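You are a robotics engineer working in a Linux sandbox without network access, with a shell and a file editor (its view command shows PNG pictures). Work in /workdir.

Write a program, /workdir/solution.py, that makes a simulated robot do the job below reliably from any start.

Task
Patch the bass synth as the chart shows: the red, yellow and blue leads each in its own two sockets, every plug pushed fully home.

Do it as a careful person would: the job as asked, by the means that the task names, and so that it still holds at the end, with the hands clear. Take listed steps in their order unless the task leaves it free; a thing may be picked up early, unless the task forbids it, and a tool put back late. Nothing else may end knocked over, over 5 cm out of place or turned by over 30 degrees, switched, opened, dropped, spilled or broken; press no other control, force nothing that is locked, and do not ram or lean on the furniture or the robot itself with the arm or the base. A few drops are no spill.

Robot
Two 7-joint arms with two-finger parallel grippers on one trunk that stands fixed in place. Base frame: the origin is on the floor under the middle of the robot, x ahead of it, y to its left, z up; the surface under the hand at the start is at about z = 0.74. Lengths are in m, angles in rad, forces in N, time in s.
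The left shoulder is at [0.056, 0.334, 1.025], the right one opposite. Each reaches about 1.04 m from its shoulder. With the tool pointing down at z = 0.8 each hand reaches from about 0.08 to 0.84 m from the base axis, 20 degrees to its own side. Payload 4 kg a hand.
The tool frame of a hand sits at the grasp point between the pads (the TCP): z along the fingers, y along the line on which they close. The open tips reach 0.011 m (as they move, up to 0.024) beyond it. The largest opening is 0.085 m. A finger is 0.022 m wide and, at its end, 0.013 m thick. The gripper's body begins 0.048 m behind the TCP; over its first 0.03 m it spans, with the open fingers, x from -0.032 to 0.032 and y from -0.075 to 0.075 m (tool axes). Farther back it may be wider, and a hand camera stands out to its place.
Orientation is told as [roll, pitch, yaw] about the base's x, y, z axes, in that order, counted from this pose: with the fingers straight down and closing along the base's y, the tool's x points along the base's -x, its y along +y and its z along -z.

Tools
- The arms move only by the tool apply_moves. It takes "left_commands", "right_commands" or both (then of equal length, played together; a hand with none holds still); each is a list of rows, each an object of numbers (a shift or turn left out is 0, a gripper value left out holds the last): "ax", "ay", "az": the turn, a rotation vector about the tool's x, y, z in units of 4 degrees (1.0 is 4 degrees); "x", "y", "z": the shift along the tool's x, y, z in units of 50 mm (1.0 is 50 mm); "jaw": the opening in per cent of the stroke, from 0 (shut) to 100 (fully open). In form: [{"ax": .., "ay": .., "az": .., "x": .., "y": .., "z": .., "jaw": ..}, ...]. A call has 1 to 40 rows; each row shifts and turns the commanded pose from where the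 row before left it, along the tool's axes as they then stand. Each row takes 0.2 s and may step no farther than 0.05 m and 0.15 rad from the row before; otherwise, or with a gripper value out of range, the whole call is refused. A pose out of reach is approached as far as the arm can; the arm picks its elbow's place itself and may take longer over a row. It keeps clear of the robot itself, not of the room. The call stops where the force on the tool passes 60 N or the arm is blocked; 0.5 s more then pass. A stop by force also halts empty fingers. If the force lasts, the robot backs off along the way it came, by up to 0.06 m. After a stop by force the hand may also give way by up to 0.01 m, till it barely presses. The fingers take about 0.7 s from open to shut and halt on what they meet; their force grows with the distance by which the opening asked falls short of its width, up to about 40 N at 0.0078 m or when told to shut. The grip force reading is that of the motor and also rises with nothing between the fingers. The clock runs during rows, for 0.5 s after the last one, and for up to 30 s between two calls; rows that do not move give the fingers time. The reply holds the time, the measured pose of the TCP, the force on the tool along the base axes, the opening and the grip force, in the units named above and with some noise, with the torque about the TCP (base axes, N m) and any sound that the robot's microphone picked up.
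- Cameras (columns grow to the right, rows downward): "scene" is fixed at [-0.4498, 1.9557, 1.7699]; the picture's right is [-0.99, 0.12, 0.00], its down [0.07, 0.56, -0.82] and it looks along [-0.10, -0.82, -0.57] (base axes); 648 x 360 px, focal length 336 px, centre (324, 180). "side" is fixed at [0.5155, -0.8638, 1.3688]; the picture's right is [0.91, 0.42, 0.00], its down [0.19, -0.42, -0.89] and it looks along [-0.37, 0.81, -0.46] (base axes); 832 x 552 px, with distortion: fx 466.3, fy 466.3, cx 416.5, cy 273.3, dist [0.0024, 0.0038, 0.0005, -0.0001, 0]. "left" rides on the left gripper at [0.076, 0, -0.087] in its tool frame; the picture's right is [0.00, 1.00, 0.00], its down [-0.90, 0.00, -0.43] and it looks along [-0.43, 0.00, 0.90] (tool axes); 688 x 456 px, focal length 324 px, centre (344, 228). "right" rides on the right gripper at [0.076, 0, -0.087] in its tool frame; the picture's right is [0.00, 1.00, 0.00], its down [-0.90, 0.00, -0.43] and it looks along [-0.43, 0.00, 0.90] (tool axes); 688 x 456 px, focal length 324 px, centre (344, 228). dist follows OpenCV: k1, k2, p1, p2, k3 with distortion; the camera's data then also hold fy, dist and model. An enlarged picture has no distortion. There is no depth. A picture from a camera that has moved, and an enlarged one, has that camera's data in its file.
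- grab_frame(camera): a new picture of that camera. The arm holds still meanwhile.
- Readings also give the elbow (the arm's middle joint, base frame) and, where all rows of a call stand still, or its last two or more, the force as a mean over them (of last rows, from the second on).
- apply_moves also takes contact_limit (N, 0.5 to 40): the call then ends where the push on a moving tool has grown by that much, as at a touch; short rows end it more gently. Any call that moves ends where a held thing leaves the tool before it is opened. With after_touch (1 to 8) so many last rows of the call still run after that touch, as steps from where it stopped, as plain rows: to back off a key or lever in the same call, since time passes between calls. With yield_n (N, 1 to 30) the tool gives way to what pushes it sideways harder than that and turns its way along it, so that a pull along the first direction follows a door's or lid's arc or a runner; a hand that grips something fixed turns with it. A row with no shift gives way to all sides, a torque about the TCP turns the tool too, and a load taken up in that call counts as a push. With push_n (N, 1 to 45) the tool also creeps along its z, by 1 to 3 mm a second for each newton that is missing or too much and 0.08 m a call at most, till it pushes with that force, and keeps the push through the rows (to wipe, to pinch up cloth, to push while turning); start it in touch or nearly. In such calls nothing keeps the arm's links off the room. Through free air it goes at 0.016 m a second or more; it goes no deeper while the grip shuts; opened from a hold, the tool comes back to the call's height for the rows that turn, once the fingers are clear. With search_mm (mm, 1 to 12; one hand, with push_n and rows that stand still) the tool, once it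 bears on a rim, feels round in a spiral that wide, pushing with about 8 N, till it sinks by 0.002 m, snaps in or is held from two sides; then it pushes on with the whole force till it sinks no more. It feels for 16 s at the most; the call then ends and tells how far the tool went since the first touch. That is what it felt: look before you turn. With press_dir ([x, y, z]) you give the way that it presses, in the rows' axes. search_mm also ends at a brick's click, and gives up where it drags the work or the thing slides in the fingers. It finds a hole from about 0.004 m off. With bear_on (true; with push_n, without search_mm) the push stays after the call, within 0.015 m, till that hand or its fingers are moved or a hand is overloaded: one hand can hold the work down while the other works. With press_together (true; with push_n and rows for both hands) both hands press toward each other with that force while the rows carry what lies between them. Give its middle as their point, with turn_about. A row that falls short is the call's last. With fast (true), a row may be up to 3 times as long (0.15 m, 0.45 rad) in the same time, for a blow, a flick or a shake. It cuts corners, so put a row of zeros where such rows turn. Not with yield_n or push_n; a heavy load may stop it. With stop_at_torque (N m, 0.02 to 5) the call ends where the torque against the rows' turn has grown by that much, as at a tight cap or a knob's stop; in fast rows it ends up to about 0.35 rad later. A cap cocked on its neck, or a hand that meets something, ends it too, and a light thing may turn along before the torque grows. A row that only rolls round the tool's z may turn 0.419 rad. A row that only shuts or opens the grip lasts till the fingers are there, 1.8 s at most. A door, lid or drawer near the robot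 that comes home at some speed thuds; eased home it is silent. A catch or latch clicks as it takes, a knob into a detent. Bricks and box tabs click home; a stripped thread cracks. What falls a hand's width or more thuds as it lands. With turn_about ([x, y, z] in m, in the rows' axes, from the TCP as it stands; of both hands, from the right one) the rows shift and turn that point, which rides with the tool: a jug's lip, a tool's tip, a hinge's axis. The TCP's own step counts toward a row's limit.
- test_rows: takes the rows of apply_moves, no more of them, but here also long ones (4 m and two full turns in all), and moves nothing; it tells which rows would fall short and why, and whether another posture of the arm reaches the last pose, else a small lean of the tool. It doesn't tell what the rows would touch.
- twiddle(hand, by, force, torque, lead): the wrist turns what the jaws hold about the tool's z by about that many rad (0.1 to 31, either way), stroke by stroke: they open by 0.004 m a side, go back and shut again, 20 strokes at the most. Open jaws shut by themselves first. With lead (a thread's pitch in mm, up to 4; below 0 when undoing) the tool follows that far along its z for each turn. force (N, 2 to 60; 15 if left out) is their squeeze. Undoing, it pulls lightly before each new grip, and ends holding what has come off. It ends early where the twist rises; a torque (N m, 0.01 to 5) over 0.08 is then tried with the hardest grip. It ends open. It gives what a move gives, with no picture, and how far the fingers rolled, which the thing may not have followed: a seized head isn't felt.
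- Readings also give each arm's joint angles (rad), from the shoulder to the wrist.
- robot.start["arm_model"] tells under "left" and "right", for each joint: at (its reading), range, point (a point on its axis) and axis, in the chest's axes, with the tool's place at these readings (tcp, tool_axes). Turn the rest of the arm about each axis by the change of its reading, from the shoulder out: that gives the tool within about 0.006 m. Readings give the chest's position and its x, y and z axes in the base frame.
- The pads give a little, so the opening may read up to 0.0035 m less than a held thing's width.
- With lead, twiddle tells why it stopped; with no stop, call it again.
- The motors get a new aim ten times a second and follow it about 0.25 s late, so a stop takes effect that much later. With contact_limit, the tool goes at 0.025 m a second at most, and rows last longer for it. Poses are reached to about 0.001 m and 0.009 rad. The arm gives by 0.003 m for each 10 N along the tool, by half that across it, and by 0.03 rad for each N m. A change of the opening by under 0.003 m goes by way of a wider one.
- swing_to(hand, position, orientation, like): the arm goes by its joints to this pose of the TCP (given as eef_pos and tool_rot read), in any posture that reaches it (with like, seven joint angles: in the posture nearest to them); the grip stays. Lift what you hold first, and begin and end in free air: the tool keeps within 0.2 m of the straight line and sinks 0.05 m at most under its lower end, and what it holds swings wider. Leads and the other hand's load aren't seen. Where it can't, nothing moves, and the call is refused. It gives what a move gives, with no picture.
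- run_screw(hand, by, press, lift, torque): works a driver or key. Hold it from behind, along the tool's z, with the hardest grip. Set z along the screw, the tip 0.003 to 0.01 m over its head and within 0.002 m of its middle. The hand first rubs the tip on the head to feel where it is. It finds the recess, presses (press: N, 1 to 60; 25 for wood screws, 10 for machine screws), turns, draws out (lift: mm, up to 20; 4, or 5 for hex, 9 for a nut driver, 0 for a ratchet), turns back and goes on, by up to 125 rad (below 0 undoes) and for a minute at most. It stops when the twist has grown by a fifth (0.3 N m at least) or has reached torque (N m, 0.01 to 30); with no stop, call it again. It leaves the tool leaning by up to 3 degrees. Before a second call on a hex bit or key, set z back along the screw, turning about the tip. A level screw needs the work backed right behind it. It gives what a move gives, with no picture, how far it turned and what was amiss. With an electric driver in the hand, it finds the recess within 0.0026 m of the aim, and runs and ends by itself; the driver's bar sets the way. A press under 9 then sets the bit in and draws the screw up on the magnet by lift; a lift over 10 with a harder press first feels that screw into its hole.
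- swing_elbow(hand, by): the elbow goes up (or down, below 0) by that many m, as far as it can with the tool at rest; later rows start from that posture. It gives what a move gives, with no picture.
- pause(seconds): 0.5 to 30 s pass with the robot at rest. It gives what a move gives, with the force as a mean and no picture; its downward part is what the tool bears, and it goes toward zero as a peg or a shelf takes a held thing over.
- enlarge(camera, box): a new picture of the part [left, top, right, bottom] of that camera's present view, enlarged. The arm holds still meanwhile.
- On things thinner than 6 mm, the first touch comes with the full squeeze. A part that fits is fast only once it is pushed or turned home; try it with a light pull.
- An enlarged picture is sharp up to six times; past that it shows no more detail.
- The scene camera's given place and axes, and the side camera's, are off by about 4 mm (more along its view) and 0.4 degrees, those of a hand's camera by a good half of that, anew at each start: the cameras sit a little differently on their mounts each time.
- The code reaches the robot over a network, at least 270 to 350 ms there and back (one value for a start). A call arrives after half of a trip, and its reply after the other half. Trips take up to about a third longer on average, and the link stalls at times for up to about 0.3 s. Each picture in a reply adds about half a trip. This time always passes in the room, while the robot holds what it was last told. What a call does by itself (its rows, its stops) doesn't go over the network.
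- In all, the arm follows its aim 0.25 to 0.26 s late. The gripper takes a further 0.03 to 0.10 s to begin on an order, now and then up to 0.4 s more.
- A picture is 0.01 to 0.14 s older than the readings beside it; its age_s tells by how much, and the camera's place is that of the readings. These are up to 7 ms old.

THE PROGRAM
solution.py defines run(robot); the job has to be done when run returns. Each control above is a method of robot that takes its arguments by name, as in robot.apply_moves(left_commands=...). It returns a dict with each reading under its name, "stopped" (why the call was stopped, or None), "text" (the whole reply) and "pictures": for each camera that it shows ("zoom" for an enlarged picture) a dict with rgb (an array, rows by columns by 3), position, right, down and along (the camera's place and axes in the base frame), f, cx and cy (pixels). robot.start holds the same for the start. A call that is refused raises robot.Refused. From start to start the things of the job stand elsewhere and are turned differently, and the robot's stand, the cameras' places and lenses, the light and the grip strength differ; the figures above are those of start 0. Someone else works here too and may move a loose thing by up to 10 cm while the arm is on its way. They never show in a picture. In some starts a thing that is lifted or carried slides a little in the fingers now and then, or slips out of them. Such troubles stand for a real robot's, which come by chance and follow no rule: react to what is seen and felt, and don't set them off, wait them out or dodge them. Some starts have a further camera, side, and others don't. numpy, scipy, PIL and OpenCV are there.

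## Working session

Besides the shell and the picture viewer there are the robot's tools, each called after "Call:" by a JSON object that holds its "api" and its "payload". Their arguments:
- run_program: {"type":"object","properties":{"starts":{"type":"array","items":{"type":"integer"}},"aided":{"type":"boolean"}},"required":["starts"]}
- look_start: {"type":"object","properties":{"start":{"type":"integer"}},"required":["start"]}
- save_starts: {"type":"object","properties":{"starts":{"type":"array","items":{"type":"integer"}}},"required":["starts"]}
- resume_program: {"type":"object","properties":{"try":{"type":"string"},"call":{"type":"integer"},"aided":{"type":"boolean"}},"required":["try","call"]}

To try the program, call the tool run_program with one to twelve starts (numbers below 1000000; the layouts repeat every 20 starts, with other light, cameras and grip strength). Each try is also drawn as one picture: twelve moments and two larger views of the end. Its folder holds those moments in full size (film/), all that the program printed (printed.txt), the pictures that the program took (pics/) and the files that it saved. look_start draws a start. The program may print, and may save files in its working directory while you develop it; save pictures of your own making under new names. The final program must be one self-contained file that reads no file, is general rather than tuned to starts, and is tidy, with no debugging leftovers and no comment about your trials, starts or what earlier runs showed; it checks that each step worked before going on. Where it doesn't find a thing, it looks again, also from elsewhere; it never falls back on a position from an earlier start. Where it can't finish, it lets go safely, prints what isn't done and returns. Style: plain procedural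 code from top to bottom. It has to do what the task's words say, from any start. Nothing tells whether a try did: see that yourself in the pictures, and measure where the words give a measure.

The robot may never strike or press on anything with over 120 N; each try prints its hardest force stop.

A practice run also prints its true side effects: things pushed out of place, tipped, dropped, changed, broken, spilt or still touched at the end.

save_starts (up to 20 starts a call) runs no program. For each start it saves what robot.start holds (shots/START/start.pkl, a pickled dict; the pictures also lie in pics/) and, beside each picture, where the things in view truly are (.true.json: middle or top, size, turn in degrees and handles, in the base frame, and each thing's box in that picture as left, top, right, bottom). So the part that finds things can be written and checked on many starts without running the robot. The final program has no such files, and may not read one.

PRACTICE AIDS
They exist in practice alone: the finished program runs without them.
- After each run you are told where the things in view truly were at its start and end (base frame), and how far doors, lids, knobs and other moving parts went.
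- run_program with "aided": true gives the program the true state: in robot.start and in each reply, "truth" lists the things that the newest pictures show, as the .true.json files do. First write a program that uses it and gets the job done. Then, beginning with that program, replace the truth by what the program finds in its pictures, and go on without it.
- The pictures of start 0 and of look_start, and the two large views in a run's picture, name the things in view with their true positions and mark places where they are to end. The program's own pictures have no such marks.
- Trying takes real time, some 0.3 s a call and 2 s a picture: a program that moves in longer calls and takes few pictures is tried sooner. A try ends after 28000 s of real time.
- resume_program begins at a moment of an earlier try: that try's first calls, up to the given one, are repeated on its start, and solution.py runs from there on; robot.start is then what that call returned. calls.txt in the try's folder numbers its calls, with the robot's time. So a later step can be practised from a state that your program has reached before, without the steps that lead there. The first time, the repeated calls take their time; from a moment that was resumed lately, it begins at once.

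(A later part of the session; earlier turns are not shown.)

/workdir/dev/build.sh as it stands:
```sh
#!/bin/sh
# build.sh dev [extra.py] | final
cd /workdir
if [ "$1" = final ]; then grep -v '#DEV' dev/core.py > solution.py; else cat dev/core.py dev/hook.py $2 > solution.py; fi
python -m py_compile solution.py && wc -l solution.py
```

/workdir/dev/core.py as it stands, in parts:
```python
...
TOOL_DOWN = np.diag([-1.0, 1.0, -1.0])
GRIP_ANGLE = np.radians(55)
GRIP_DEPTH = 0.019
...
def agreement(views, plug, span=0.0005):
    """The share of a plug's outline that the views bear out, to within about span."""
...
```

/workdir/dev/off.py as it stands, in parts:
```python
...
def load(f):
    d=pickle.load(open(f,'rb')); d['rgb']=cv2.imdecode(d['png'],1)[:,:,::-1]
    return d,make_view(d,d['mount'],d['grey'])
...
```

```bash
cd /workdir && sed -n 520,1075p dev/core.py
```

```text
    return on_synth(cell.synth, GRID[socket])


def obstacles(cell, seated):
    """Points on the synth, its knobs, the chart behind it and the plugs in these sockets."""
    x, y = np.meshgrid(np.linspace(-CASE[0], CASE[0], 58), np.linspace(-CASE[1], CASE[1], 27))
    top = on_synth(cell.synth, np.column_stack([x.ravel(), y.ravel()]))
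    rim = top[(np.abs(x).ravel() == CASE[0]) | (np.abs(y).ravel() == CASE[1])]
    turns = np.linspace(0, 2 * np.pi, 8, endpoint=False)
    circle = np.column_stack([np.cos(turns), np.sin(turns)])
    knobs = on_synth(cell.synth, (KNOBS[:, None] + 0.012 * circle).reshape(-1, 2)) + 0.016 * UP
    y, z = (v.ravel() for v in np.meshgrid(np.arange(-0.3, 0.3, 0.015), np.arange(0.06, 0.27, 0.015)))
    chart = np.column_stack([top[:, 0].max() + 0.6 * z, cell.synth[1] + y, TABLE + z])
    plugs = [on_synth(cell.synth, GRID[socket] + RADIUS * circle) + height * UP
             for socket in seated for height in np.arange(0.008, 0.09, 0.008)]
    return np.vstack([top, rim - 0.018 * UP, rim - 0.036 * UP, knobs, chart] + plugs)


def clearance(goal, points, boxes=HAND_BOXES):
    """The least distance between the hand at this pose and the points; below 0 where they are inside it."""
    local = (points - goal[0]) @ goal[1]
    local = local[np.abs(local + [0, 0, 0.1]).max(1) < 0.2]
    gap = np.abs(local[:, None] - boxes.mean(1)) - (boxes[:, 1] - boxes[:, 0]) / 2
    return np.min(np.linalg.norm(np.maximum(gap, 0), axis=2) + np.minimum(gap.max(2), 0), initial=0.1)


def strain(hand, goal):
    """How awkward a pose is for the arm: 0 if easy, over 1 if hardly in reach."""
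    wrist = goal[0] - WRIST * goal[1][:, 2]
    reach = np.linalg.norm(wrist - [0.056, 0.334 * SIDE[hand], 1.025])
    return max(0, 0.32 - reach) / 0.06 + max(0, reach - 0.66) / 0.06 + max(0, 0.21 - wrist[0]) / 0.06


def crowding(room):
    """The cost of so little room."""
    return 10.0 if room < 0.001 else max(0, 0.012 - room) / 0.008


def grasps(cell, hand, plug, seated, leads):
    """Ways to take hold of a plug as (cost, pose), best first; those at another angle only serve to carry it."""
    points = obstacles(cell, seated)
    corners = np.array([list(itertools.product(*box.T)) for box in HAND_BOXES[1:]]).reshape(-1, 3)
    found = []
    for azimuth, angle in itertools.product(np.radians(np.arange(-20, 141, 10)), (55, 90, 125, -55, -90, -125)):
        level = leaning(hand, azimuth, 0)[:, 1]
        y = unit(level - plug[1] * (level @ plug[1]))
        z = plug[1] * np.cos(np.radians(angle)) + np.cross(y, plug[1]) * np.sin(np.radians(angle))
        axes = np.column_stack([np.cross(y, z), y, z])
        if y @ level < 0.9 or z[2] > -0.3:
            continue
        lowest = plug[0, 2] - 0.011 * abs(axes[2, 0]) - 0.025 * abs(axes[2, 1]) - TABLE
        depth = max(GRIP_DEPTH, 0.024 + lowest / z[2])
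        goal = (plug[0] - z * depth, axes)
        if depth > 0.029 or (goal[0] + corners @ axes.T)[:, 2].min() < TABLE + 0.008:
            continue
        cost = (crowding(clearance(goal, points)) + min(1.5, crowding(clearance(goal, leads, HAND_BOXES[:1]) + 0.006))
                + strain(hand, goal) + strain(hand, (goal[0] - 0.15 * z, axes)) / 2 + (angle != 55)
                + 0.3 * (azimuth - np.pi / 2) ** 2 + 3 * (1 - y @ level))
        found.append((cost, goal))
    return sorted((way for way in found if way[0] < 8), key=lambda way: way[0])


def upright(hand, grip, tip, azimuth):
    """The pose in which a plug, held as grip tells in the tool's axes, stands on its tip at this point."""
    axes = leaning(hand, azimuth, GRIP_ANGLE)
    axes = Rot.align_vectors([-UP], [axes @ grip[1]])[0].as_matrix() @ axes
    return tip + MIDDLE * UP - axes @ grip[0], axes


def approaches(cell, hand, grip, socket, seated):
    """The sides from which a hand can bring its plug home in a socket as (cost, azimuth), best first."""
    points = obstacles(cell, seated)
    plugs = np.array([hole(cell, other) + h * UP for other in seated for h in (0.02, 0.05, 0.08, 0.11)]).reshape(-1, 3)
    found = []
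    for azimuth in np.radians(np.arange(-25, 111, 5)):
        goal = upright(hand, grip, hole(cell, socket) - SHANK * UP, azimuth)
        cost = (crowding(clearance(goal, points) + 0.002) + crowding(clearance(goal, plugs) - 0.016) / 3
                + strain(hand, goal) + 0.3 * (azimuth - np.radians(75)) ** 2)
        found.append((cost, azimuth))
    return sorted(way for way in found if way[0] < 8)


def nominal_grip():
    return np.array([[0, 0, GRIP_DEPTH], [-np.sin(GRIP_ANGLE), 0, np.cos(GRIP_ANGLE)]])


def best_turns(cell, sockets, seated):
    """Which hand serves which of a lead's sockets, and in what order: (cost, [(hand, socket), ...])."""
    options = []
    for order, hands in itertools.product(itertools.permutations(sockets), itertools.permutations(SIDE)):
        ways = [approaches(cell, hands[k], nominal_grip(), order[k], [*seated, *order[:k]]) for k in (0, 1)]
        if all(ways):
            crossed = SIDE[hands[0]] * (GRID[order[0], 0] - GRID[order[1], 0]) > 0
            options.append((ways[0][0][0] + ways[1][0][0] + 5 * crossed - 0.1 * ways[0][0][1], list(zip(hands, order))))
    return min(options, default=(30.0, None))


def lead_order(cell):
    """The order of the leads that leaves the hands most room."""
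    costs = {}
    for count in range(3):
        for done in itertools.combinations(COLOURS, count):
            for colour in set(COLOURS) - set(done):
                seated = [socket for other in done for socket in cell.chart[other]]
                costs[frozenset(done), colour] = best_turns(cell, cell.chart[colour], seated)[0]
    trace('order costs', {(''.join(c[0] for c in k[0]), k[1]): round(v, 2) for k, v in costs.items()})  #DEV
    return min(itertools.permutations(COLOURS), key=lambda order: sum(costs[frozenset(order[:k]), order[k]] for k in range(3)))


# ---------------------------------------------------------------- looking round

def lookouts(cell, hand):
    """Takes an empty hand to one place after another that overlooks the table, and gives the view from each."""
    go_home(cell, hand)
    yield look(cell, hand)
    for x, y, azimuth, tilt in ((0.52, 0.02, 70, 25), (0.34, 0.10, 95, 5), (0.50, 0.36, 80, 0)):
        try:
            target = np.array([x, y * SIDE[hand], TABLE])
            glide(cell, {hand: viewing(cell, hand, target, np.radians(azimuth), np.radians(tilt), 0.44)})
        except Setback:
            continue
        yield look(cell, hand)
    go_home(cell, hand)


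def find_synth(cell):
    """Finds the synth afresh, with the hands that are free."""
    free = [hand for hand in ('right', 'left') if hand not in cell.held]
    views = itertools.chain((look(cell, hand) for hand in ('right', 'left')), *[lookouts(cell, hand) for hand in free])
    for view in views:
        synth = search_synth(view, cell.seated)
        if synth is not None:
            cell.synth = np.array([synth[0], synth[1], cell.synth[2], synth[3]])
            trace('synth', synth)  #DEV
            return
    raise Setback('the synth was not found')


def calibrate(cell, hand):
    """Finds how a hand's camera sits on its mount, from three views of the sockets."""
    sights = []
    for azimuth, tilt in ((88, 32), (70, -8), (35, 12)):
        target = on_synth(cell.synth, GRID.mean(0))
        position, axes = viewing(cell, hand, target, np.radians(azimuth), np.radians(tilt), 0.27)
        glide(cell, {hand: (position - 0.03 * axes[:, 0], axes)})
        view = look(cell, hand, target)
        synth = fit_synth(view, cell.synth, least=6)
        synth = search_synth(view) if synth is None else synth
        if synth is None:
            raise Setback('the sockets are not in view')
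        sights.append((view['picture'], spot_nuts(view, synth)))

    def errors(v):
        seen = [nut_errors(make_view(picture, v[:6]), v[6:], nuts) / 0.15 for picture, nuts in sights]
        return np.concatenate(seen + [v[:3] / 0.003, v[3:6] / 0.004])

    fit = least_squares(errors, np.append(np.zeros(6), synth), loss='soft_l1', x_scale=0.001)
    trace('calib', hand, fit.x[:6] * 1000, fit.x[6:] * 1000, 'rms', 0.15 * fit.fun.std(), [len(s[1][0]) for s in sights])  #DEV
    if 0.15 * fit.fun.std() > 0.5 or np.abs(fit.x[:3]).max() > 0.015:
        raise Setback('the views of the synth disagree')
    cell.mount[hand], cell.synth = fit.x[:6], fit.x[6:]


def find_chart(cell, hand):
    for azimuth, tilt, aside in ((15, 42, 0.0), (25, 38, 0.06), (10, 42, -0.07)):
        target = np.array([cell.synth[0] + 0.2, cell.synth[1] + aside, TABLE + 0.11])
        try:
            glide(cell, {hand: viewing(cell, hand, target, np.radians(azimuth), np.radians(tilt), 0.42)})
        except Setback:
            continue
        cell.chart = read_chart(look(cell, hand, target, 1.7))
        if cell.chart:
            return
    raise Setback('the chart could not be read')


def note_leads(cell, view):
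    """Remembers where on the table the view shows each colour."""
    x, y = np.meshgrid(np.arange(0.15, cell.synth[0] + 0.1, 0.002), np.arange(-0.48, 0.48, 0.002) + cell.synth[1])
    places = np.dstack([x, y, np.full_like(x, TABLE + 0.004)])
    for colour in COLOURS:
        seen = sample(tint(view, colour), view, places) > 1
        cell.leads[colour] = np.vstack([cell.leads[colour], places[seen]])


def other_leads(cell, colour):
    return np.vstack([cell.leads[other] for other in COLOURS if other != colour])


def easiest_plug(cell, colour):
    """The loose plug of a colour that is easiest to take, and the hand for it."""
    cell.leads = {name: np.zeros((0, 3)) for name in COLOURS}
    for hand in SIDE:
        go_home(cell, hand)
    plugs = []
    tours = [[look(cell, hand) for hand in SIDE]]
    for views in itertools.chain(tours, ([view] for hand in SIDE for view in lookouts(cell, hand))):
        for view in views:
            synth = search_synth(view, cell.seated)
            if synth is not None and np.linalg.norm(synth[:2] - cell.synth[:2]) > 0.005:
                cell.synth = np.array([synth[0], synth[1], cell.synth[2], synth[3]])
            note_leads(cell, view)
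            plugs += lying_plugs(view, colour, cell.synth)
        options = [(way[0] + 4 * max(0, 0.9 - score), hand, plug) for score, plug in plugs for hand in SIDE
                   if all(np.linalg.norm(plug[0] - place) > 0.02 for place in cell.mistaken)
                   for way in grasps(cell, hand, plug, cell.seated, other_leads(cell, colour))[:1]]
        trace('plugs', colour, [(round(s, 2), p) for s, p in plugs], 'options', [(round(c, 2), h, p[0]) for c, h, p in options])  #DEV
        if options:
            return min(options, key=lambda option: option[0])[1:]
    cell.mistaken.clear()
    raise Setback(f'no {colour} plug can be reached')


# ---------------------------------------------------------------- taking hold

def in_world(cell, hand, grip):
    position, axes = pose(cell, hand)
    return np.array([position + axes @ grip[0], axes @ grip[1]])


def in_tool(cell, hand, plug):
    position, axes = pose(cell, hand)
    return np.array([plug[0] - position, plug[1]]) @ axes


def holding(cell, hand):
    return 0.008 < cell.reading[hand + '_opening'] < 0.0165


def sight_plug(cell, hand, colour, guess, axes):
    """Measures a plug from two places behind the grip with these axes."""
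    points = obstacles(cell, cell.seated)

    def stand(aside):
        return guess[0] + axes @ [-0.054, aside, -0.165], axes

    def cost(middle):
        return abs(middle) + sum(strain(hand, stand(middle + s)) + crowding(clearance(stand(middle + s), points) - 0.03)
                                 for s in (-0.05, 0.05))

    middle = min((0.0, -0.05, 0.05), key=cost)
    views = []
    for goal in sorted((stand(middle - 0.05), stand(middle + 0.05)), key=lambda g: np.linalg.norm(g[0] - pose(cell, hand)[0])):
        glide(cell, {hand: goal})
        views.append(tinted(look(cell, hand, guess[0], 1.8), colour, 0.24))
    others = [in_world(cell, h, grip)[0] for h, grip in cell.held.items()]
    plug = plug_in_space(views, guess[0], others + [hole(cell, socket) + 0.02 * UP for socket in cell.seated])
    trace_fit(cell, 'sight', views, plug)  #DEV
    return plug


def choose_grasp(cell, hand, colour, plug):
    for _, goal in grasps(cell, hand, plug, cell.seated, other_leads(cell, colour))[:8]:
        if in_reach(cell, hand, [(goal[0] - 0.12 * goal[1][:, 2], goal[1]), goal]):
            return goal
    raise Setback(f'the {colour} plug is out of reach')


def close_on(cell, hand, colour, plug, goal):
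    """Closes the fingers on a plug, unless a last look shows that it has moved; tells whether it is held."""
    position, axes = goal
    glide(cell, {hand: (position - 0.11 * axes[:, 2], axes)})
    glide(cell, {hand: (position - 0.04 * axes[:, 2], axes)})
    view = tinted(look(cell, hand, plug[0], 3.0), colour, 0.16)
    now = fit_plug([view], plug, stiffness=np.array([np.eye(3) / 0.002, np.eye(3) / 0.05]))
    trace_fit(cell, 'last look', [view], now, plug)  #DEV
    if agreement([view], now) < 0.55 or np.linalg.norm(now[0] - plug[0]) > 0.005:
        return False
    position = position + axes[:, 1] * ((now[0] - plug[0]) @ axes[:, 1])
    spare = 0.003 if (plug[0] - position) @ axes[:, 2] > GRIP_DEPTH + 0.001 else 0.0
    glide(cell, {hand: (position - 0.03 * axes[:, 2], axes)})
    if not (shift(cell, hand, 0.02 * axes[:, 2], 0.004, contact_limit=4)
            and shift(cell, hand, position + spare * axes[:, 2] - pose(cell, hand)[0], contact_limit=3)):
        shift(cell, hand, -0.0005 * axes[:, 2])
    trace('  short', (position - pose(cell, hand)[0]) @ axes * 1000)  #DEV
    if (position - pose(cell, hand)[0]) @ axes[:, 2] < 0.005:
        grip = in_tool(cell, hand, now) * [1, 0, 1]
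        set_jaw(cell, hand, 0)
        if holding(cell, hand):
            cell.held[hand] = np.array([grip[0], unit(grip[1])])
            return True
        set_jaw(cell, hand, OPEN)
    shift(cell, hand, -0.05 * axes[:, 2], 0.01)
    return False


def take(cell, hand, colour, guess):
    """Takes hold of the plug that is about where guess tells."""
    set_jaw(cell, hand, OPEN)
    for _ in range(4):
        plug = sight_plug(cell, hand, colour, guess, choose_grasp(cell, hand, colour, guess)[1])
        if plug is None:
            cell.mistaken.append(guess[0])
            raise Setback(f'the {colour} plug is not where it was expected')
        well_seen = np.linalg.norm(plug[0] - guess[0]) < 0.06 and plug[1] @ guess[1] > 0.8
        if well_seen and close_on(cell, hand, colour, plug, choose_grasp(cell, hand, colour, plug)):
            return
        guess = plug
    raise Setback(f'the {colour} plug could not be gripped')


def measure_grip(cell, hand, colour, view=None, tip_height=None):
    """Sees how the plug sits in the fingers now; tells whether that was plain to see."""
    axes = pose(cell, hand)[1]
    expected = in_world(cell, hand, cell.held[hand])
    view = tinted(view or look(cell, hand, expected[0], 3.0), colour, 0.12)
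    sight = unit(expected[0] - view['eye'])
    across = np.cross(axes[:, 1], sight)
    trials = np.array([[expected[0] + across * slide + sight * depth, Rot.from_rotvec(axes[:, 1] * turn).apply(expected[1])]
                       for slide in np.arange(-0.012, 0.0121, 0.001) for depth in np.arange(-0.012, 0.0121, 0.004)
                       for turn in np.radians(np.arange(-28, 45, 4))])
    change = np.linalg.norm(trials - expected, axis=2) @ [3.0, 0.08]
    plug = trials[np.argmax(agreement([view], trials, 0.0008) - change)]
    stiffness = np.array([np.diag([400.0, 1000, 400]) @ axes.T, np.diag([5.0, 100, 5]) @ axes.T])
    if tip_height is not None:
        expected[0, 2] = tip_height + MIDDLE
        stiffness[0] = np.diag([200.0, 200, 10000])
    plug = fit_plug([view], plug, expected, stiffness)
    trace_fit(cell, 'grip', [view], plug, expected, hand)  #DEV
    if agreement([view], plug) < 0.55:
        return False
    cell.held[hand] = in_tool(cell, hand, plug)
    return True


def fit_for_socket(grip):
    """Whether a plug held like this can be pushed home."""
    angle = np.degrees(np.arctan2(-grip[1, 0], grip[1, 2]))
    if not 47 < angle < 63:
        return False
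    slid = -grip[0, 0] / grip[1, 0]
    return -0.007 < slid < 0.006 and 0.012 < grip[0, 2] + slid * grip[1, 2] < 0.029


def let_go(cell, hand):
    set_jaw(cell, hand, OPEN)
    cell.held.pop(hand, None)
    shift(cell, hand, -0.04 * pose(cell, hand)[1][:, 2], 0.005, contact_limit=5)


def station(cell):
    """The place over the table in front of the synth where a lead is taken in both hands."""
    return np.array([np.clip(cell.synth[0] - 0.18, 0.37, 0.46), 0.0, TABLE])


def lifted_pose(cell, hand):
    """The pose in which a hand lets the lead's other plug hang over the station."""
    grip = cell.held[hand]
    lean = np.clip(np.arctan2(-grip[1, 0], grip[1, 2]) - np.radians(45), -0.3, 0.6)
    axes = leaning(hand, np.pi / 2, lean)
    return station(cell) + [0, 0.12 * SIDE[hand], 0.35] - axes @ grip[0], axes


def hanging_plug(cell, hand):
    """About where the other plug hangs from the one in this hand."""
    middle, axis = in_world(cell, hand, cell.held[hand])
    inward = unit(-axis * [1, 1, 0])
    return np.array([middle + 0.085 * inward - (0.29 + 0.09 * axis[2]) * UP, -UP])


def side_by_side(cell):
    """Brings both hands with their plugs next to each other over the station."""
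    goals = {hand: upright(hand, nominal_grip(), station(cell) + [0, 0.09 * SIDE[hand], 0.15], np.pi / 2) for hand in SIDE}
    glide(cell, goals, 0.018)


def hand_over(cell, colour, holder):
    """Lifts a lead by the plug in one hand and takes its other plug with the free hand."""
    position, axes = pose(cell, holder)
    goal = lifted_pose(cell, holder)
    if position[2] < 0.93:
        glide(cell, {holder: (np.array([position[0], position[1], 0.95]), axes)}, 0.015)
    glide(cell, {holder: goal}, 0.012)
    trace_hang(cell, holder)  #DEV
    take(cell, OTHER[holder], colour, hanging_plug(cell, holder))
    side_by_side(cell)


def give_up_grip(cell, hand):
    """Lets one of two held plugs hang again, so that it can be taken afresh."""
    holder = OTHER[hand]
    axes = leaning(hand, np.pi / 2, GRIP_ANGLE)
    glide(cell, {holder: lifted_pose(cell, holder), hand: (station(cell) + [0, 0.02 * SIDE[hand], 0.13], axes)}, 0.018)
    let_go(cell, hand)
    glide(cell, {hand: (pose(cell, hand)[0] - 0.1 * axes[:, 2], axes)})


# ---------------------------------------------------------------- plugging in

def tip_of(cell, hand):
    middle, axis = in_world(cell, hand, cell.held[hand])
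    return middle + MIDDLE * axis


def look_at_socket(cell, hand, colour, socket, tip_height=None):
    """Measures the synth and the held plug in one picture, so that the camera's own errors cancel."""
    view = look(cell, hand, hole(cell, socket) + 0.045 * UP, 2.0)
    synth = fit_synth(view, cell.synth, [*cell.seated, socket], 3)
    trace('  synth', None if synth is None else (synth - cell.synth) * 1000)  #DEV
    if synth is None:
        raise Setback('the sockets are not where they were')
    cell.synth = synth
    if not (measure_grip(cell, hand, colour, view, tip_height) and fit_for_socket(cell.held[hand])):
        cell.unfit.add(hand)
        raise Setback(f'the {colour} plug has slid in the fingers')


def find_opening(cell, hand, colour, socket, azimuth):
    """Lines the plug up over the socket and lets its tip in, trying again beside it where it meets the rim."""
    for height in (0.035, 0.008):
        glide(cell, {hand: upright(hand, cell.held[hand], hole(cell, socket) + height * UP, azimuth)}, 0.012)
        look_at_socket(cell, hand, colour, socket)
    back = outward(hand, azimuth)
    for along, aside in ((0, 0), (0, 0), (1.5, 0), (-1.5, 0), (0, 1.3), (0, -1.3), (3, 0), (-3, 0)):
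        aim = hole(cell, socket) + 0.001 * (along * back + aside * np.cross(UP, back))
        settle(cell, hand, upright(hand, cell.held[hand], aim + 0.005 * UP, azimuth))
        trace_tip(cell, hand, socket)  #DEV
        shift(cell, hand, -0.019 * UP, contact_limit=7)
        depth = hole(cell, socket)[2] - tip_of(cell, hand)[2]
        trace('  probe depth', depth * 1000, force(cell, hand))  #DEV
        if not holding(cell, hand):
            raise Setback(f'the {colour} plug has slipped out')
        if depth > 0.007:
            return
        try:
            look_at_socket(cell, hand, colour, socket, hole(cell, socket)[2] if depth < 0.004 else None)
        finally:
            shift(cell, hand, (0.007 + max(depth, 0)) * UP)
    cell.unfit.add(hand)
    raise Setback(f'the {colour} plug does not go into {NAMES[socket]}')


def relax(cell, hand):
    """Gives way until the hand neither pushes nor pulls."""
    for _ in range(6):
        if np.linalg.norm(force(cell, hand)) < 2.0:
            return
        shift(cell, hand, force(cell, hand) * [0.0002, 0.0002, 0.00035], 0.004)


def push_home(cell, hand):
    """Pushes the plug down, giving way sideways, until it snaps in or goes no farther."""
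    for _ in range(18):
        give = np.clip(force(cell, hand) * [1, 1, 0] * 0.00015, -0.001, 0.001)
        shift(cell, hand, give - 0.003 * UP)
        trace('  push', (cell.synth[2] - tip_of(cell, hand)[2]) * 1000, force(cell, hand), heard(cell, 'snap'))  #DEV
        if heard(cell, 'snap'):
            shift(cell, hand, -0.0015 * UP)
            break
        if force(cell, hand)[2] > 30 or cell.synth[2] - tip_of(cell, hand)[2] > SHANK + 0.006 or not holding(cell, hand):
            break
    relax(cell, hand)


def standing_out(cell, hand, colour, socket):
    """How far short of home the plug in a socket stands, as this hand sees it now; None if it sees none."""
    view = look(cell, hand, hole(cell, socket) + 0.03 * UP, 2.0)
    synth = fit_synth(view, cell.synth, [*cell.seated, socket], 3)
    if synth is None:
        return None
    home = np.array([on_synth(synth, GRID[socket]) + (MIDDLE - SHANK) * UP, -UP])
    view = tinted(view, colour, (home[0] - view['eye']) @ view['axes'][:, 2])
    trials = np.array([[home[0] + height * UP, -UP] for height in np.arange(-0.002, 0.024, 0.001)])
    stiffness = np.array([np.diag([10000.0, 10000, 0]), np.eye(3) * 100])
    plug = fit_plug([view], trials[np.argmax(agreement([view], trials, 0.0008))], home, stiffness)
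    trace_fit(cell, 'seated ' + NAMES[socket], [view], plug, home)  #DEV
    return plug[0, 2] - home[0, 2] if agreement([view], plug) > 0.55 else None


def plug_in(cell, hand, colour, socket):
    """Puts the plug in this hand into a socket and lets go of it."""
    for _, azimuth in approaches(cell, hand, cell.held[hand], socket, cell.seated)[:6]:
        path = [upright(hand, cell.held[hand], hole(cell, socket) + height * UP, azimuth) for height in (0.06, -SHANK)]
        if in_reach(cell, hand, path):
            break
    else:
        cell.unfit.add(hand)
        raise Setback(f'{NAMES[socket]} is out of reach')
    trace('plug in', hand, NAMES[socket], np.degrees(azimuth))  #DEV
    glide(cell, {hand: path[0]}, 0.015)
    find_opening(cell, hand, colour, socket, azimuth)
    push_home(cell, hand)
    let_go(cell, hand)
    cell.seated[socket] = colour
    standing_out(cell, hand, colour, socket)
    go_home(cell, hand)


def plug_in_both(cell, colour):
    turns = best_turns(cell, cell.chart[colour], list(cell.seated))[1]
    if turns is None:
        raise Setback(f'there is no room at the sockets of the {colour} lead')
    goals, tips = {}, []
    for k, (hand, socket) in enumerate(turns):
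        azimuth = approaches(cell, hand, nominal_grip(), socket, [*cell.seated, *[s for _, s in turns[:k]]])[0][1]
        azimuth = max(azimuth, np.radians(50))
        tip = hole(cell, socket) + 0.06 * UP + 0.02 * outward(hand, azimuth)
        while tips and np.linalg.norm((tip - hole(cell, turns[0][1]))[:2]) < 0.14:
            tip = tip + 0.005 * outward(hand, azimuth)
        tips.append(tip)
        goals[hand] = upright(hand, cell.held[hand], tip, azimuth)
    glide(cell, goals, 0.015)
    for hand, socket in turns:
        plug_in(cell, hand, colour, socket)


# ---------------------------------------------------------------- the job

def patch(cell, colour):
    """Takes the next step toward having this lead in its sockets."""
    if not cell.held:
        hand, plug = easiest_plug(cell, colour)
        take(cell, hand, colour, plug)
    elif len(cell.held) == 1:
        hand_over(cell, colour, next(iter(cell.held)))
    else:
        for hand in SIDE:
            if hand in cell.unfit or not (measure_grip(cell, hand, colour) and fit_for_socket(cell.held[hand])):
                cell.unfit.discard(hand)
                give_up_grip(cell, hand)
                return
        plug_in_both(cell, colour)


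def get_ready(cell):
    """Brings the hands up, finds the synth, sets the cameras right and reads the chart."""
    rise = {}
    for hand in SIDE:
        position, axes = pose(cell, hand)
        view = make_view(cell.robot.start['pictures'][hand])
        cell.camera[hand] = (axes.T @ (view['eye'] - position), axes.T @ view['axes'])
        cell.grey[hand] = table_grey(view)
        rise[hand] = (np.array([0.42, 0.3 * SIDE[hand], 1.12]), axes)
    glide(cell, rise, 0.03)
    for hand in SIDE:
        swing_home(cell, hand)
    find_synth(cell)
    for hand in ('right', 'left'):
        calibrate(cell, hand)
        if hand == 'left':
            find_chart(cell, hand)
        go_home(cell, hand)


def run(robot):
    cell = SimpleNamespace(robot=robot, reading=robot.start, camera={}, grey={}, posture={}, held={}, seated={}, unfit=set(),
                           mount={hand: np.zeros(6) for hand in SIDE}, synth=np.array([0, 0, NUT_TOP, 0]), chart=None,
                           leads={}, mistaken=[])
    get_ready(cell)
    order = lead_order(cell)
    trace('chart', cell.chart, order)  #DEV
    for colour in order:
        for _ in range(8):
            if all(socket in cell.seated for socket in cell.chart[colour]):
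                break
            patch(cell, colour)
```

```bash
cd /workdir && cat dev/hook.py dev/off.py dev/x_hang.py dev/mont.py; cat /tmp/t.py; ls runs
```

```text
# ======================= dev hooks
import sys, pickle, time
np.set_printoptions(precision=4, suppress=True, linewidth=220)
LOG = open('log.txt', 'w', buffering=1)
DEV = SimpleNamespace(n=0, truth=[], cell=None, calls=0)
def _fmt(a):
    if isinstance(a, (float, np.floating)): return f'{a:.3f}'
    if isinstance(a, np.ndarray): return str(np.round(a, 4 if np.abs(a).max(initial=0) < 1.5 else 1).tolist())
    if isinstance(a, (list, tuple)): return '(' + ', '.join(_fmt(b) for b in a) + ')'
    if isinstance(a, dict): return '{' + ', '.join(f'{k}: {_fmt(b)}' for k, b in a.items()) + '}'
    return str(a)
def trace(*a):
    print(*[_fmt(b) for b in a], file=LOG)
def trace_move(cell, rows):
    r = cell.reading; DEV.cell = cell
    f = sys._getframe(1); names = []
    while f and len(names) < 4:
        names.append(f.f_code.co_name); f = f.f_back
    extra = [l for l in r['text'].split('\n') if l and not l.startswith(('left', 'right', 'chest', 'time', 'stopped'))]
    print(f"~{r['time']:.1f} #{cell.robot.calls} {'<'.join(names[1:])}", *[f"{h[0].upper()} {r[h + '_eef_pos']} F{r[h + '_ft_force']} o{r[h + '_opening']} q{np.round(r[h + '_joint angles'], 1).tolist()} e{r[h + '_elbow'][2]:.2f}" for h in rows], ('STOP ' + r['stopped'][:110]) if r['stopped'] else '', *extra, file=LOG)
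def trace_picture(cell, hand, picture):
    DEV.n += 1; DEV.cell = cell
    ok, png = cv2.imencode('.png', picture['rgb'][:, :, ::-1])
    d = dict({k: v for k, v in picture.items() if k != 'rgb'}, png=png, mount=cell.mount[hand], grey=cell.grey[hand], pose=pose(cell, hand), hand=hand,
             synth=cell.synth.copy(), held=dict(cell.held), seated=dict(cell.seated), truth=cell.robot.truth, caller=sys._getframe(2).f_code.co_name)
    pickle.dump(d, open(f'v{DEV.n:03d}.pkl', 'wb'))
    picture['n'] = DEV.n
    print(f'[v{DEV.n:03d} {hand} {d["caller"]}]', file=LOG)
def _true_plug(cell, centre):
    t = [t for t in cell.robot.truth if t['name'] == 'patch plug']
    return min(t, key=lambda t: np.linalg.norm(t['centre'] - centre)) if t else None
def trace_fit(cell, what, views, plug, ref=None, hand=None):
    if plug is None:
        return trace(' FIT', what, None)
    centre = plug[0] + plug[1] * (MIDDLE - 0.039); t = _true_plug(cell, centre)
    msg = [' FIT', what, agreement(views, plug), plug]
    if ref is not None: msg += ['d', np.round((plug[0] - ref[0]) * 1000, 1) + 0.0, 'deg', np.degrees(np.arccos(min(1, plug[1] @ ref[1])))]
    if t: msg += ['TRUE err', np.round((centre - t['centre']) * 1000, 1), 'tilt', np.degrees(np.arccos(abs(plug[1, 2]))), t['tilt']]
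    if hand:
        g = in_tool(cell, hand, plug); s = -g[0, 0] / g[1, 0]
        msg += ['theta', np.degrees(np.arctan2(-g[1, 0], g[1, 2])), 'slid', s * 1000, 'g', (g[0, 2] + s * g[1, 2]) * 1000, 'y', g[0, 1] * 1000]
    trace(*msg)
    for v in views:
        im = np.ascontiguousarray(v['rgb'][:, :, ::-1]).copy()
        pts, _, shown = outline(plug, v['eye'])
        for u in project(v, pts[shown]): cv2.circle(im, tuple(int(k) for k in np.round(u)), 2, (0, 255, 0), -1)
        cv2.circle(im, tuple(int(k) for k in np.round(project(v, plug[0] + plug[1] * MIDDLE))), 3, (255, 0, 255), -1)
        cv2.imwrite(f"f{v['picture']['n']:03d}.jpg", im)
def trace_tip(cell, hand, socket):
    trace('  tip-hole', (tip_of(cell, hand) - hole(cell, socket)) * 1000)
def trace_hang(cell, holder):
    if not HANG: return
    for k in range(6):
        cell.robot.grab_frame(camera='scene')
        a = in_world(cell, holder, cell.held[holder])
        trace('  hang', [(np.array(t['centre']) - a[0], t['tilt'], t['yaw']) for t in cell.robot.truth if t['name'] == 'patch plug' and t['centre'][2] > 0.76], a[1])
HANG = False
class _Spy:
    def __init__(self, robot):
        self._r = robot; self.start = robot.start; self.Refused = robot.Refused; self.truth = robot.start.get('truth', []); self.calls = 0
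    def __getattr__(self, name):
        def call(**kw):
            r = getattr(self._r, name)(**kw); self.calls += 1
            if r.get('pictures') and 'truth' in r: self.truth = r['truth']
            return r
        return call
_run = run
def run(robot):
    t = time.process_time()
    try:
        _run(_Spy(robot))
    finally:
        trace('END cpu', time.process_time() - t)
import sys,pickle,glob,time
exec(open('/workdir/dev/core.py').read())
np.set_printoptions(precision=3,suppress=True,linewidth=200)
def trace(*a): pass
def load(f):
    d=pickle.load(open(f,'rb')); d['rgb']=cv2.imdecode(d['png'],1)[:,:,::-1]
    return d,make_view(d,d['mount'],d['grey'])
def draw(v,plug,name):
    im=np.ascontiguousarray(v['rgb'][:,:,::-1]).copy(); pts,n,shown=outline(plug,v['eye'])
    for u,w in zip(project(v,pts[shown]),project(v,(pts+n*0.0006)[shown])):
        cv2.line(im,tuple(int(k) for k in np.round(u)),tuple(int(k) for k in np.round(w)),(0,255,0),1)
    cv2.circle(im,tuple(int(k) for k in np.round(project(v,plug[0]+plug[1]*MIDDLE))),2,(255,0,255),-1)
    cv2.imwrite(name,im)
def truth_err(d,plug):
    c=plug[0]+plug[1]*(MIDDLE-0.039); ts=[t for t in d['truth'] if t['name']=='patch plug']
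    if not ts: return 'no truth'
    t=min(ts,key=lambda t:np.linalg.norm(t['centre']-c))
    return f"err {np.round((c-t['centre'])*1000,1)} tilt {np.degrees(np.arccos(abs(plug[1,2]))):.1f}/{t['tilt']}"
HANG = True
import sys
from PIL import Image, ImageDraw
out=sys.argv[1]; cols=int(sys.argv[2]); sc=float(sys.argv[3]); fs=sys.argv[4:]
w,h=int(688*sc),int(456*sc)
W=Image.new('RGB',(w*cols,h*((len(fs)+cols-1)//cols)))
for j,f in enumerate(fs):
    rot=f.endswith('@'); f=f.rstrip('@')
    im=Image.open(f).convert('RGB')
    if rot: im=im.rotate(180)
    k=min(w/im.width,h/im.height); im=im.resize((int(im.width*k),int(im.height*k)),Image.LANCZOS)
    ImageDraw.Draw(im).text((3,3),'/'.join(f.split('/')[-3:])[-40:],fill=(0,255,0))
    W.paste(im,((j%cols)*w,(j//cols)*h))
W.save(out)
exec(open('/workdir/dev/off.py').read())
R='/workdir/runs/011_start0/'
for n in (9,10):
    d,v=load(R+f'v{n:03d}.pkl')
    for c in COLOURS: print(n,c,[(round(float(s),2),truth_err(d,p)) for s,p in lying_plugs(v,c,d['synth'])])
for a,near in ((11,[.4377,.3116,.7464]),(14,[.37,0.02,.85]),(18,[.37,-.03,.86]),(22,[.37,-.03,.86]),(27,[.37,.03,.86])):
    vs=[]
    for n in (a,a+1):
        d,v=load(R+f'v{n:03d}.pkl'); vs.append(tinted(v,'blue',0.24))
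    t=time.time(); p=plug_in_space(vs,np.array(near),[]); print(a,agreement(vs,p),truth_err(d,p),round(time.time()-t,2))
    d,v=load(R+f'v{a+2:03d}.pkl'); v=tinted(v,'blue',0.16)
    now=fit_plug([v],p,stiffness=np.array([np.eye(3)/0.002,np.eye(3)/0.05])); print('   last',agreement([v],now),truth_err(d,now))
def trace_fit(cell,what,views,plug,ref,hand):
    print(what,agreement(views,plug),truth_err(d,plug),(plug[0]-ref[0])*1000); draw(views[0],plug,f'/tmp/g{n}.png')
def trace_picture(*a): pass
for n in (17,21,25,26,30):
    d,v=load(R+f'v{n:03d}.pkl'); h=d['hand']; P,Q=d['pose']
    cell=SimpleNamespace(reading={h+'_eef_pos':P,h+'_tool_rot':Rot.from_matrix(Q@TOOL_DOWN).as_euler('xyz')},held=d['held'])
    measure_grip(cell,h,'blue',v)
002_start0
003_start0
004_start0
005_start1
006_start19
007_start14
007_start19
008_start0
009_start0
010_start0
011_start0
```

```bash
cd /workdir && python /tmp/t.py 2>&1 | tail -6 && python dev/mont.py /tmp/m.png 3 0.75 /tmp/g17.png /tmp/g21.png /tmp/g25.png /tmp/g26.png /tmp/g30.png
```

```text
   last 0.9273916880289713 err [-0.2  0.5 -0.2] tilt 26.3/26
grip 0.9718868732452393 err [ 0.  -0.1  0.4] tilt 35.8/35 [ 0.67  -1.324 -0.204]
grip 0.9693765079273897 err [ 0.  -6.2 -1.3] tilt 17.6/5 [ 0.17  -3.102 -1.624]
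grip 0.9197877996108111 err [ 0.5  0.4 -0.3] tilt 2.6/2 [0.465 0.403 0.012]
grip 0.8841818080228918 err [ 0.7 -0.8 -0.6] tilt 0.2/0 [ 0.212 -0.293  0.014]
grip 0.9091179791618796 err [0.3 0.7 0.5] tilt 2.0/2 [-0.086 -0.331 -1.153]
```

View /tmp/m.png

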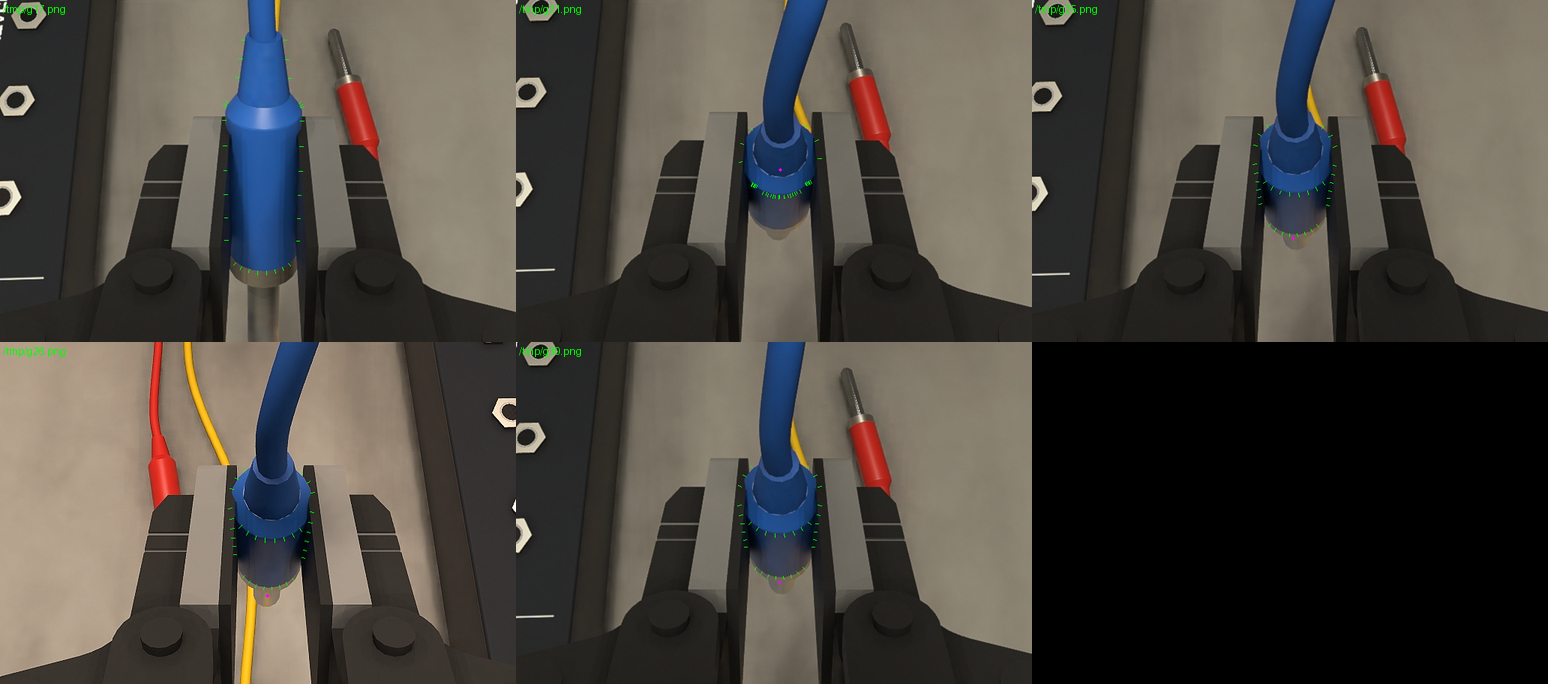

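```bash
cd /workdir && python - <<'E'
import re
s=open('dev/core.py').read()
s=s.replace("""    change = np.linalg.norm(trials - expected, axis=2) @ [3.0, 0.08]
    plug = trials[np.argmax(agreement([view], trials, 0.0008) - change)]""","""    trials = trials[trials[:, 1] @ across * np.sign(across @ axes[:, 0]) < -0.13]
    change = np.linalg.norm(trials - expected, axis=2) @ [3.0, 0.25]
    plug = trials[np.argmax(agreement([view], trials, 0.0008) - change)]""")
s=s.replace("GRIP_ANGLE = np.radians(55)","GRIP_ANGLE = np.radians(57)")
s=s.replace("(55, 90, 125, -55, -90, -125)","(57, 90, 125, -55, -90, -125)").replace("(angle != 55)","(angle != 57)")
s=s.replace("if not 47 < angle < 63:","if not 50 < angle < 65:")
open('dev/core.py','w').write(s)
E
python /tmp/t.py 2>&1 | tail -5; sh dev/build.sh dev
```

```text
grip 0.9718868732452393 err [ 0.  -0.1  0.4] tilt 35.8/35 [ 0.67  -1.324 -0.204]
grip 0.8814850975485409 err [ 0.5  0.  -0.1] tilt 4.9/5 [0.48  0.323 0.125]
grip 0.9197877996108111 err [ 0.5  0.4 -0.3] tilt 2.6/2 [0.465 0.403 0.012]
grip 0.8841817519244026 err [ 0.7 -0.8 -0.6] tilt 0.2/0 [ 0.212 -0.293  0.014]
grip 0.9091179791618796 err [0.3 0.7 0.5] tilt 2.0/2 [-0.086 -0.331 -1.153]
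1151 solution.py
```

Call:
{"api": "run_program", "payload": {"starts": [0], "aided": true}}

```text
start 0: the program crashed; ended at 185 s after 84 calls; force stops 0; side effects: blue patch a is still touched; blue patch b is still touched; picture: runs/012_start0/film.png
truly, at the start (base frame, m): patch lead middle [0.293, 0.153, 0.743]; patch plug middle [0.258, 0.326, 0.747], turned 11.0 degrees; patch plug middle [0.329, -0.019, 0.747], turned 11.0 degrees; patch lead middle [0.349, 0.017, 0.743]; patch plug middle [0.329, 0.192, 0.747], turned 7.0 degrees; patch plug middle [0.369, -0.158, 0.747], turned 7.0 degrees; patch lead middle [0.413, 0.15, 0.743]; patch plug middle [0.439, 0.324, 0.747], turned -9.0 degrees; patch plug middle [0.386, -0.024, 0.747], turned -9.0 degrees; bass synth middle [0.52, 0.05, 0.769], turned -88.0 degrees; bass synth tone knob middle [0.477, 0.177, 0.805], turned to 200.0 degrees (shut 0.0, open 300.0); bass synth rate knob middle [0.541, 0.117, 0.805], turned to 90.0 degrees (shut 0.0, open 300.0); bass synth decay knob middle [0.479, 0.115, 0.805], turned to 120.0 degrees (shut 0.0, open 300.0); bass synth tune knob middle [0.539, 0.179, 0.805], turned to 150.0 degrees (shut 0.0, open 300.0); diffuser block middle [0.506, -0.325, 0.78], turned -93.0 degrees; diffuser block middle [0.578, -0.33, 0.78], turned -94.0 degrees
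truly, at the end (base frame, m): patch lead middle [0.293, 0.153, 0.743]; patch plug middle [0.258, 0.326, 0.747], turned 11.0 degrees; patch plug middle [0.329, -0.019, 0.747], turned 11.0 degrees; patch lead middle [0.349, 0.017, 0.743]; patch plug middle [0.329, 0.192, 0.747], turned 7.0 degrees; patch plug middle [0.369, -0.158, 0.747], turned 7.0 degrees; patch lead middle [0.517, -0.034, 0.967]; patch plug middle [0.565, 0.009, 0.846], turned 104.0 degrees; patch plug middle [0.46, -0.087, 0.898], turned 58.0 degrees; bass synth middle [0.52, 0.05, 0.769], turned -88.0 degrees; bass synth rate knob middle [0.541, 0.117, 0.805], turned to 90.0 degrees (shut 0.0, open 300.0); bass synth decay knob middle [0.479, 0.115, 0.805], turned to 120.0 degrees (shut 0.0, open 300.0); bass synth tune knob middle [0.539, 0.179, 0.805], turned to 150.0 degrees (shut 0.0, open 300.0); bass synth tone knob middle [0.477, 0.177, 0.805], turned to 200.0 degrees (shut 0.0, open 300.0); patch chart middle [0.785, 0.058, 0.873], turned -100.0 degrees; diffuser block middle [0.434, -0.327, 0.78], turned -92.0 degrees
truly, parts that move: bass synth tone knob turns from 0 (shut) to 300 (open) degrees: 200 at the start, 200 to 200 on the way, 200 at the end; bass synth rate knob turns from 0 (shut) to 300 (open) degrees: 90 at the start, 90 to 90 on the way, 90 at the end; bass synth decay knob turns from 0 (shut) to 300 (open) degrees: 120 at the start, 120 to 120 on the way, 120 at the end; bass synth tune knob turns from 0 (shut) to 300 (open) degrees: 150 at the start, 150 to 150 on the way, 150 at the end
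Traceback (most recent call last):
  File "solution.py", line 1149, in run
    _run(_Spy(robot))
    ~~~~^^^^^^^^^^^^^
  File "solution.py", line 1076, in run
    patch(cell, colour)
    ~~~~~^^^^^^^^^^^^^^
  File "solution.py", line 1042, in patch
    plug_in_both(cell, colour)
    ~~~~~~~~~~~~^^^^^^^^^^^^^^
  File "solution.py", line 1024, in plug_in_both
    plug_in(cell, hand, colour, socket)
    ~~~~~~~^^^^^^^^^^^^^^^^^^^^^^^^^^^^
  File "solution.py", line 1001, in plug_in
    find_opening(cell, hand, colour, socket, azimuth)
    ~~~~~~~~~~~~^^^^^^^^^^^^^^^^^^^^^^^^^^^^^^^^^^^^^
  File "solution.py", line 932, in find_opening
    look_at_socket(cell, hand, colour, socket)
    ~~~~~~~~~~~~~~^^^^^^^^^^^^^^^^^^^^^^^^^^^^
  File "solution.py", line 921, in look_at_socket
    raise Setback('the sockets are not where they were')
<run_path>.Setback: the sockets are not where they were
```

```bash
cd /workdir/runs/012_start0 && grep -v '^~' log.txt | cut -c1-260 | tail -42; grep '^~' log.txt | tail -6 | cut -c1-330; cat > /workdir/dev/v2p.py <<'E'
import sys,pickle,cv2
for f in sys.argv[1:]:
    d=pickle.load(open(f,'rb')); open('/tmp/'+f.split('/')[-1][:-4]+'.png','wb').write(d['png'].tobytes())
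E
python /workdir/dev/v2p.py $(ls v*.pkl | tail -1); ls v*.pkl | tail -1
```

```text
   cand 0.518 [[0.4216, 0.0293, 0.9507], [-0.2625, -0.7583, -0.5967]] [0.0509, 0.0644, 0.0872]
   cand 0.507 [[0.4217, 0.0298, 0.9527], [-0.2374, -0.7091, -0.664]] [0.051, 0.0649, 0.0892]
   cand 0.507 [[0.4217, 0.0298, 0.9527], [-0.2375, -0.7101, -0.6629]] [0.051, 0.0649, 0.0892]
   cand 0.518 [[0.4217, 0.0296, 0.9511], [-0.2569, -0.7541, -0.6044]] [0.051, 0.0647, 0.0876]
   cand 0.492 [[0.4216, 0.0293, 0.95], [-0.2682, -0.7766, -0.5701]] [0.0509, 0.0643, 0.0866]
   cand 0.511 [[0.4217, 0.0299, 0.9525], [-0.2389, -0.7147, -0.6574]] [0.051, 0.0649, 0.089]
   cand 0.278 [[0.4552, -0.0328, 0.922], [0.0086, -0.5404, -0.8414]] [0.0844, 0.0023, 0.0585]
   cand 0.223 [[0.4373, 0.0067, 0.9449], [0.0909, -0.583, -0.8074]] [0.0666, 0.0418, 0.0815]
   cand 0.508 [[0.4217, 0.0299, 0.9526], [-0.2385, -0.7117, -0.6607]] [0.051, 0.0649, 0.0891]
   cand 0.376 [[0.4209, 0.0433, 0.9613], [-0.4186, 0.8703, 0.2595]] [0.0502, 0.0783, 0.0978]
   cand 0.508 [[0.4217, 0.0298, 0.9526], [-0.2381, -0.712, -0.6606]] [0.051, 0.0649, 0.0891]
   cand 0.337 [[0.4214, 0.0425, 0.9611], [-0.4293, 0.8899, 0.1541]] [0.0507, 0.0775, 0.0976]
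   cand 0.507 [[0.4217, 0.0298, 0.9526], [-0.2376, -0.7104, -0.6624]] [0.051, 0.0649, 0.0891]
   cand 0.326 [[0.4215, 0.0423, 0.9608], [-0.4264, 0.8967, 0.1191]] [0.0507, 0.0774, 0.0974]
   cand 0.508 [[0.4217, 0.0298, 0.9526], [-0.2383, -0.7126, -0.6599]] [0.051, 0.0649, 0.0891]
   cand 0.378 [[0.4562, -0.0343, 0.919], [0.0872, -0.589, -0.8034]] [0.0855, 0.0008, 0.0556]
   cand 0.381 [[0.4357, 0.004, 0.9409], [-0.0975, -0.5656, -0.8189]] [0.065, 0.0391, 0.0774]
   cand 0.522 [[0.4217, 0.0295, 0.9509], [-0.2583, -0.7554, -0.6023]] [0.0509, 0.0645, 0.0874]
   cand 0.502 [[0.4216, 0.0292, 0.9502], [-0.2666, -0.7727, -0.5761]] [0.0509, 0.0643, 0.0867]
   cand 0.508 [[0.4217, 0.0299, 0.9526], [-0.2383, -0.7131, -0.6593]] [0.051, 0.0649, 0.0891]
   cand 0.515 [[0.4217, 0.0297, 0.9511], [-0.2562, -0.7551, -0.6034]] [0.051, 0.0648, 0.0876]
   cand 0.520 [[0.4218, 0.0299, 0.9525], [-0.2403, -0.7162, -0.6552]] [0.051, 0.065, 0.089]
   cand 0.521 [[0.4218, 0.0301, 0.9526], [-0.2432, -0.7173, -0.653]] [0.0511, 0.0651, 0.0891]
   cand 0.603 [[0.4242, 0.0371, 0.9545], [-0.2995, 0.8318, 0.4673]] [0.0535, 0.0722, 0.091]
   cand 0.989 [[0.3774, -0.0363, 0.8646], [-0.0354, -0.2143, -0.9761]] [0.0066, -0.0013, 0.0011]
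 FIT sight 0.989 [[0.3774, -0.0363, 0.8646], [-0.0354, -0.2143, -0.9761]] TRUE err [0.9, -0.1, 0.9] tilt 12.543 12
  reach every row is in reach
[v020 left close_on]
 FIT last look 1.000 [[0.3772, -0.0362, 0.8644], [-0.035, -0.2148, -0.976]] d [-0.2, 0.1, -0.1] deg 0.039 TRUE err [0.7, -0.0, 0.7] tilt 12.571 12
  short [0.3336, 0.3728, -0.0831]
[v021 left measure_grip]
 FIT grip 0.933 [[0.3715, 0.0901, 0.9424], [0.0105, 0.0009, -0.9999]] d [0.6, -0.1, 0.2] deg 0.467 TRUE err [0.7, -0.8, 0.4] tilt 0.606 0 theta 57.178 slid 0.392 g 19.113 y -0.629
[v022 right measure_grip]
 FIT grip 0.868 [[0.3697, -0.0904, 0.9422], [0.0051, -0.0016, -1.0]] d [0.2, -0.2, 0.1] deg 0.263 TRUE err [-0.2, -0.4, -0.8] tilt 0.307 0 theta 56.813 slid -0.375 g 18.928 y 0.244
  reach every row is in reach
plug in left GATE 80.000
[v023 left look_at_socket]
  synth [0.2386, 0.2502, 0.2956, -0.3804]
 FIT grip 0.993 [[0.5657, 0.0095, 0.8837], [-0.0035, 0.0101, -0.9999]] d [0.2, -0.2, -0.9] deg 0.497 TRUE err [0.7, -0.4, -0.3] tilt 0.615 1 theta 57.617 slid -0.382 g 19.336 y -0.759
[v024 left look_at_socket]
  synth None
END cpu 37.917
~167.5 #74 set_jaw<close_on<take L [0.378, -0.0184, 0.871] F[-0.2, 0.0, 0.3] o0.0133 q[-0.6, 1.9, -1.6, 2.2, 1.7, 0.6, 0.0] e0.91 
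~171.3 #75 glide<side_by_side<hand_over L [0.3709, 0.1062, 0.9524] F[-1.5, -0.6, -0.2] o0.0133 q[-0.9, 1.6, -1.9, 2.2, 1.2, 0.9, 0.2] e1.03 R [0.3695, -0.1062, 0.953] F[0.8, -0.6, -0.5] o0.0127 q[-1.0, 1.3, -1.7, 2.2, 0.8, 0.6, 0.6] e1.15 
~178.1 #78 glide<plug_in_both<patch L [0.5548, 0.0437, 0.9201] F[0.9, 0.0, -0.4] o0.0133 q[-0.6, 1.6, -1.7, 1.9, 1.4, 0.7, 0.1] e1.03 R [0.4562, -0.1035, 0.9209] F[0.4, -1.2, 0.0] o0.0127 q[-0.9, 1.1, -1.4, 2.2, 1.0, 0.2, 0.4] e1.20 
~180.0 #80 glide<plug_in<plug_in_both L [0.5614, 0.0232, 0.9206] F[0.4, 0.7, 0.2] o0.0133 q[-0.6, 1.6, -1.8, 1.8, 1.3, 0.8, 0.3] e1.02 
~181.6 #81 glide<find_opening<plug_in L [0.5622, 0.0253, 0.8946] F[-0.2, 0.1, -0.2] o0.0133 q[-0.6, 1.6, -1.7, 1.8, 1.4, 0.8, 0.3] e1.00 
~184.5 #83 glide<find_opening<plug_in L [0.562, 0.0238, 0.8692] F[-0.4, 0.7, -0.3] o0.0133 q[-0.6, 1.7, -1.7, 1.8, 1.4, 0.7, 0.3] e0.98 
v024.pkl
```

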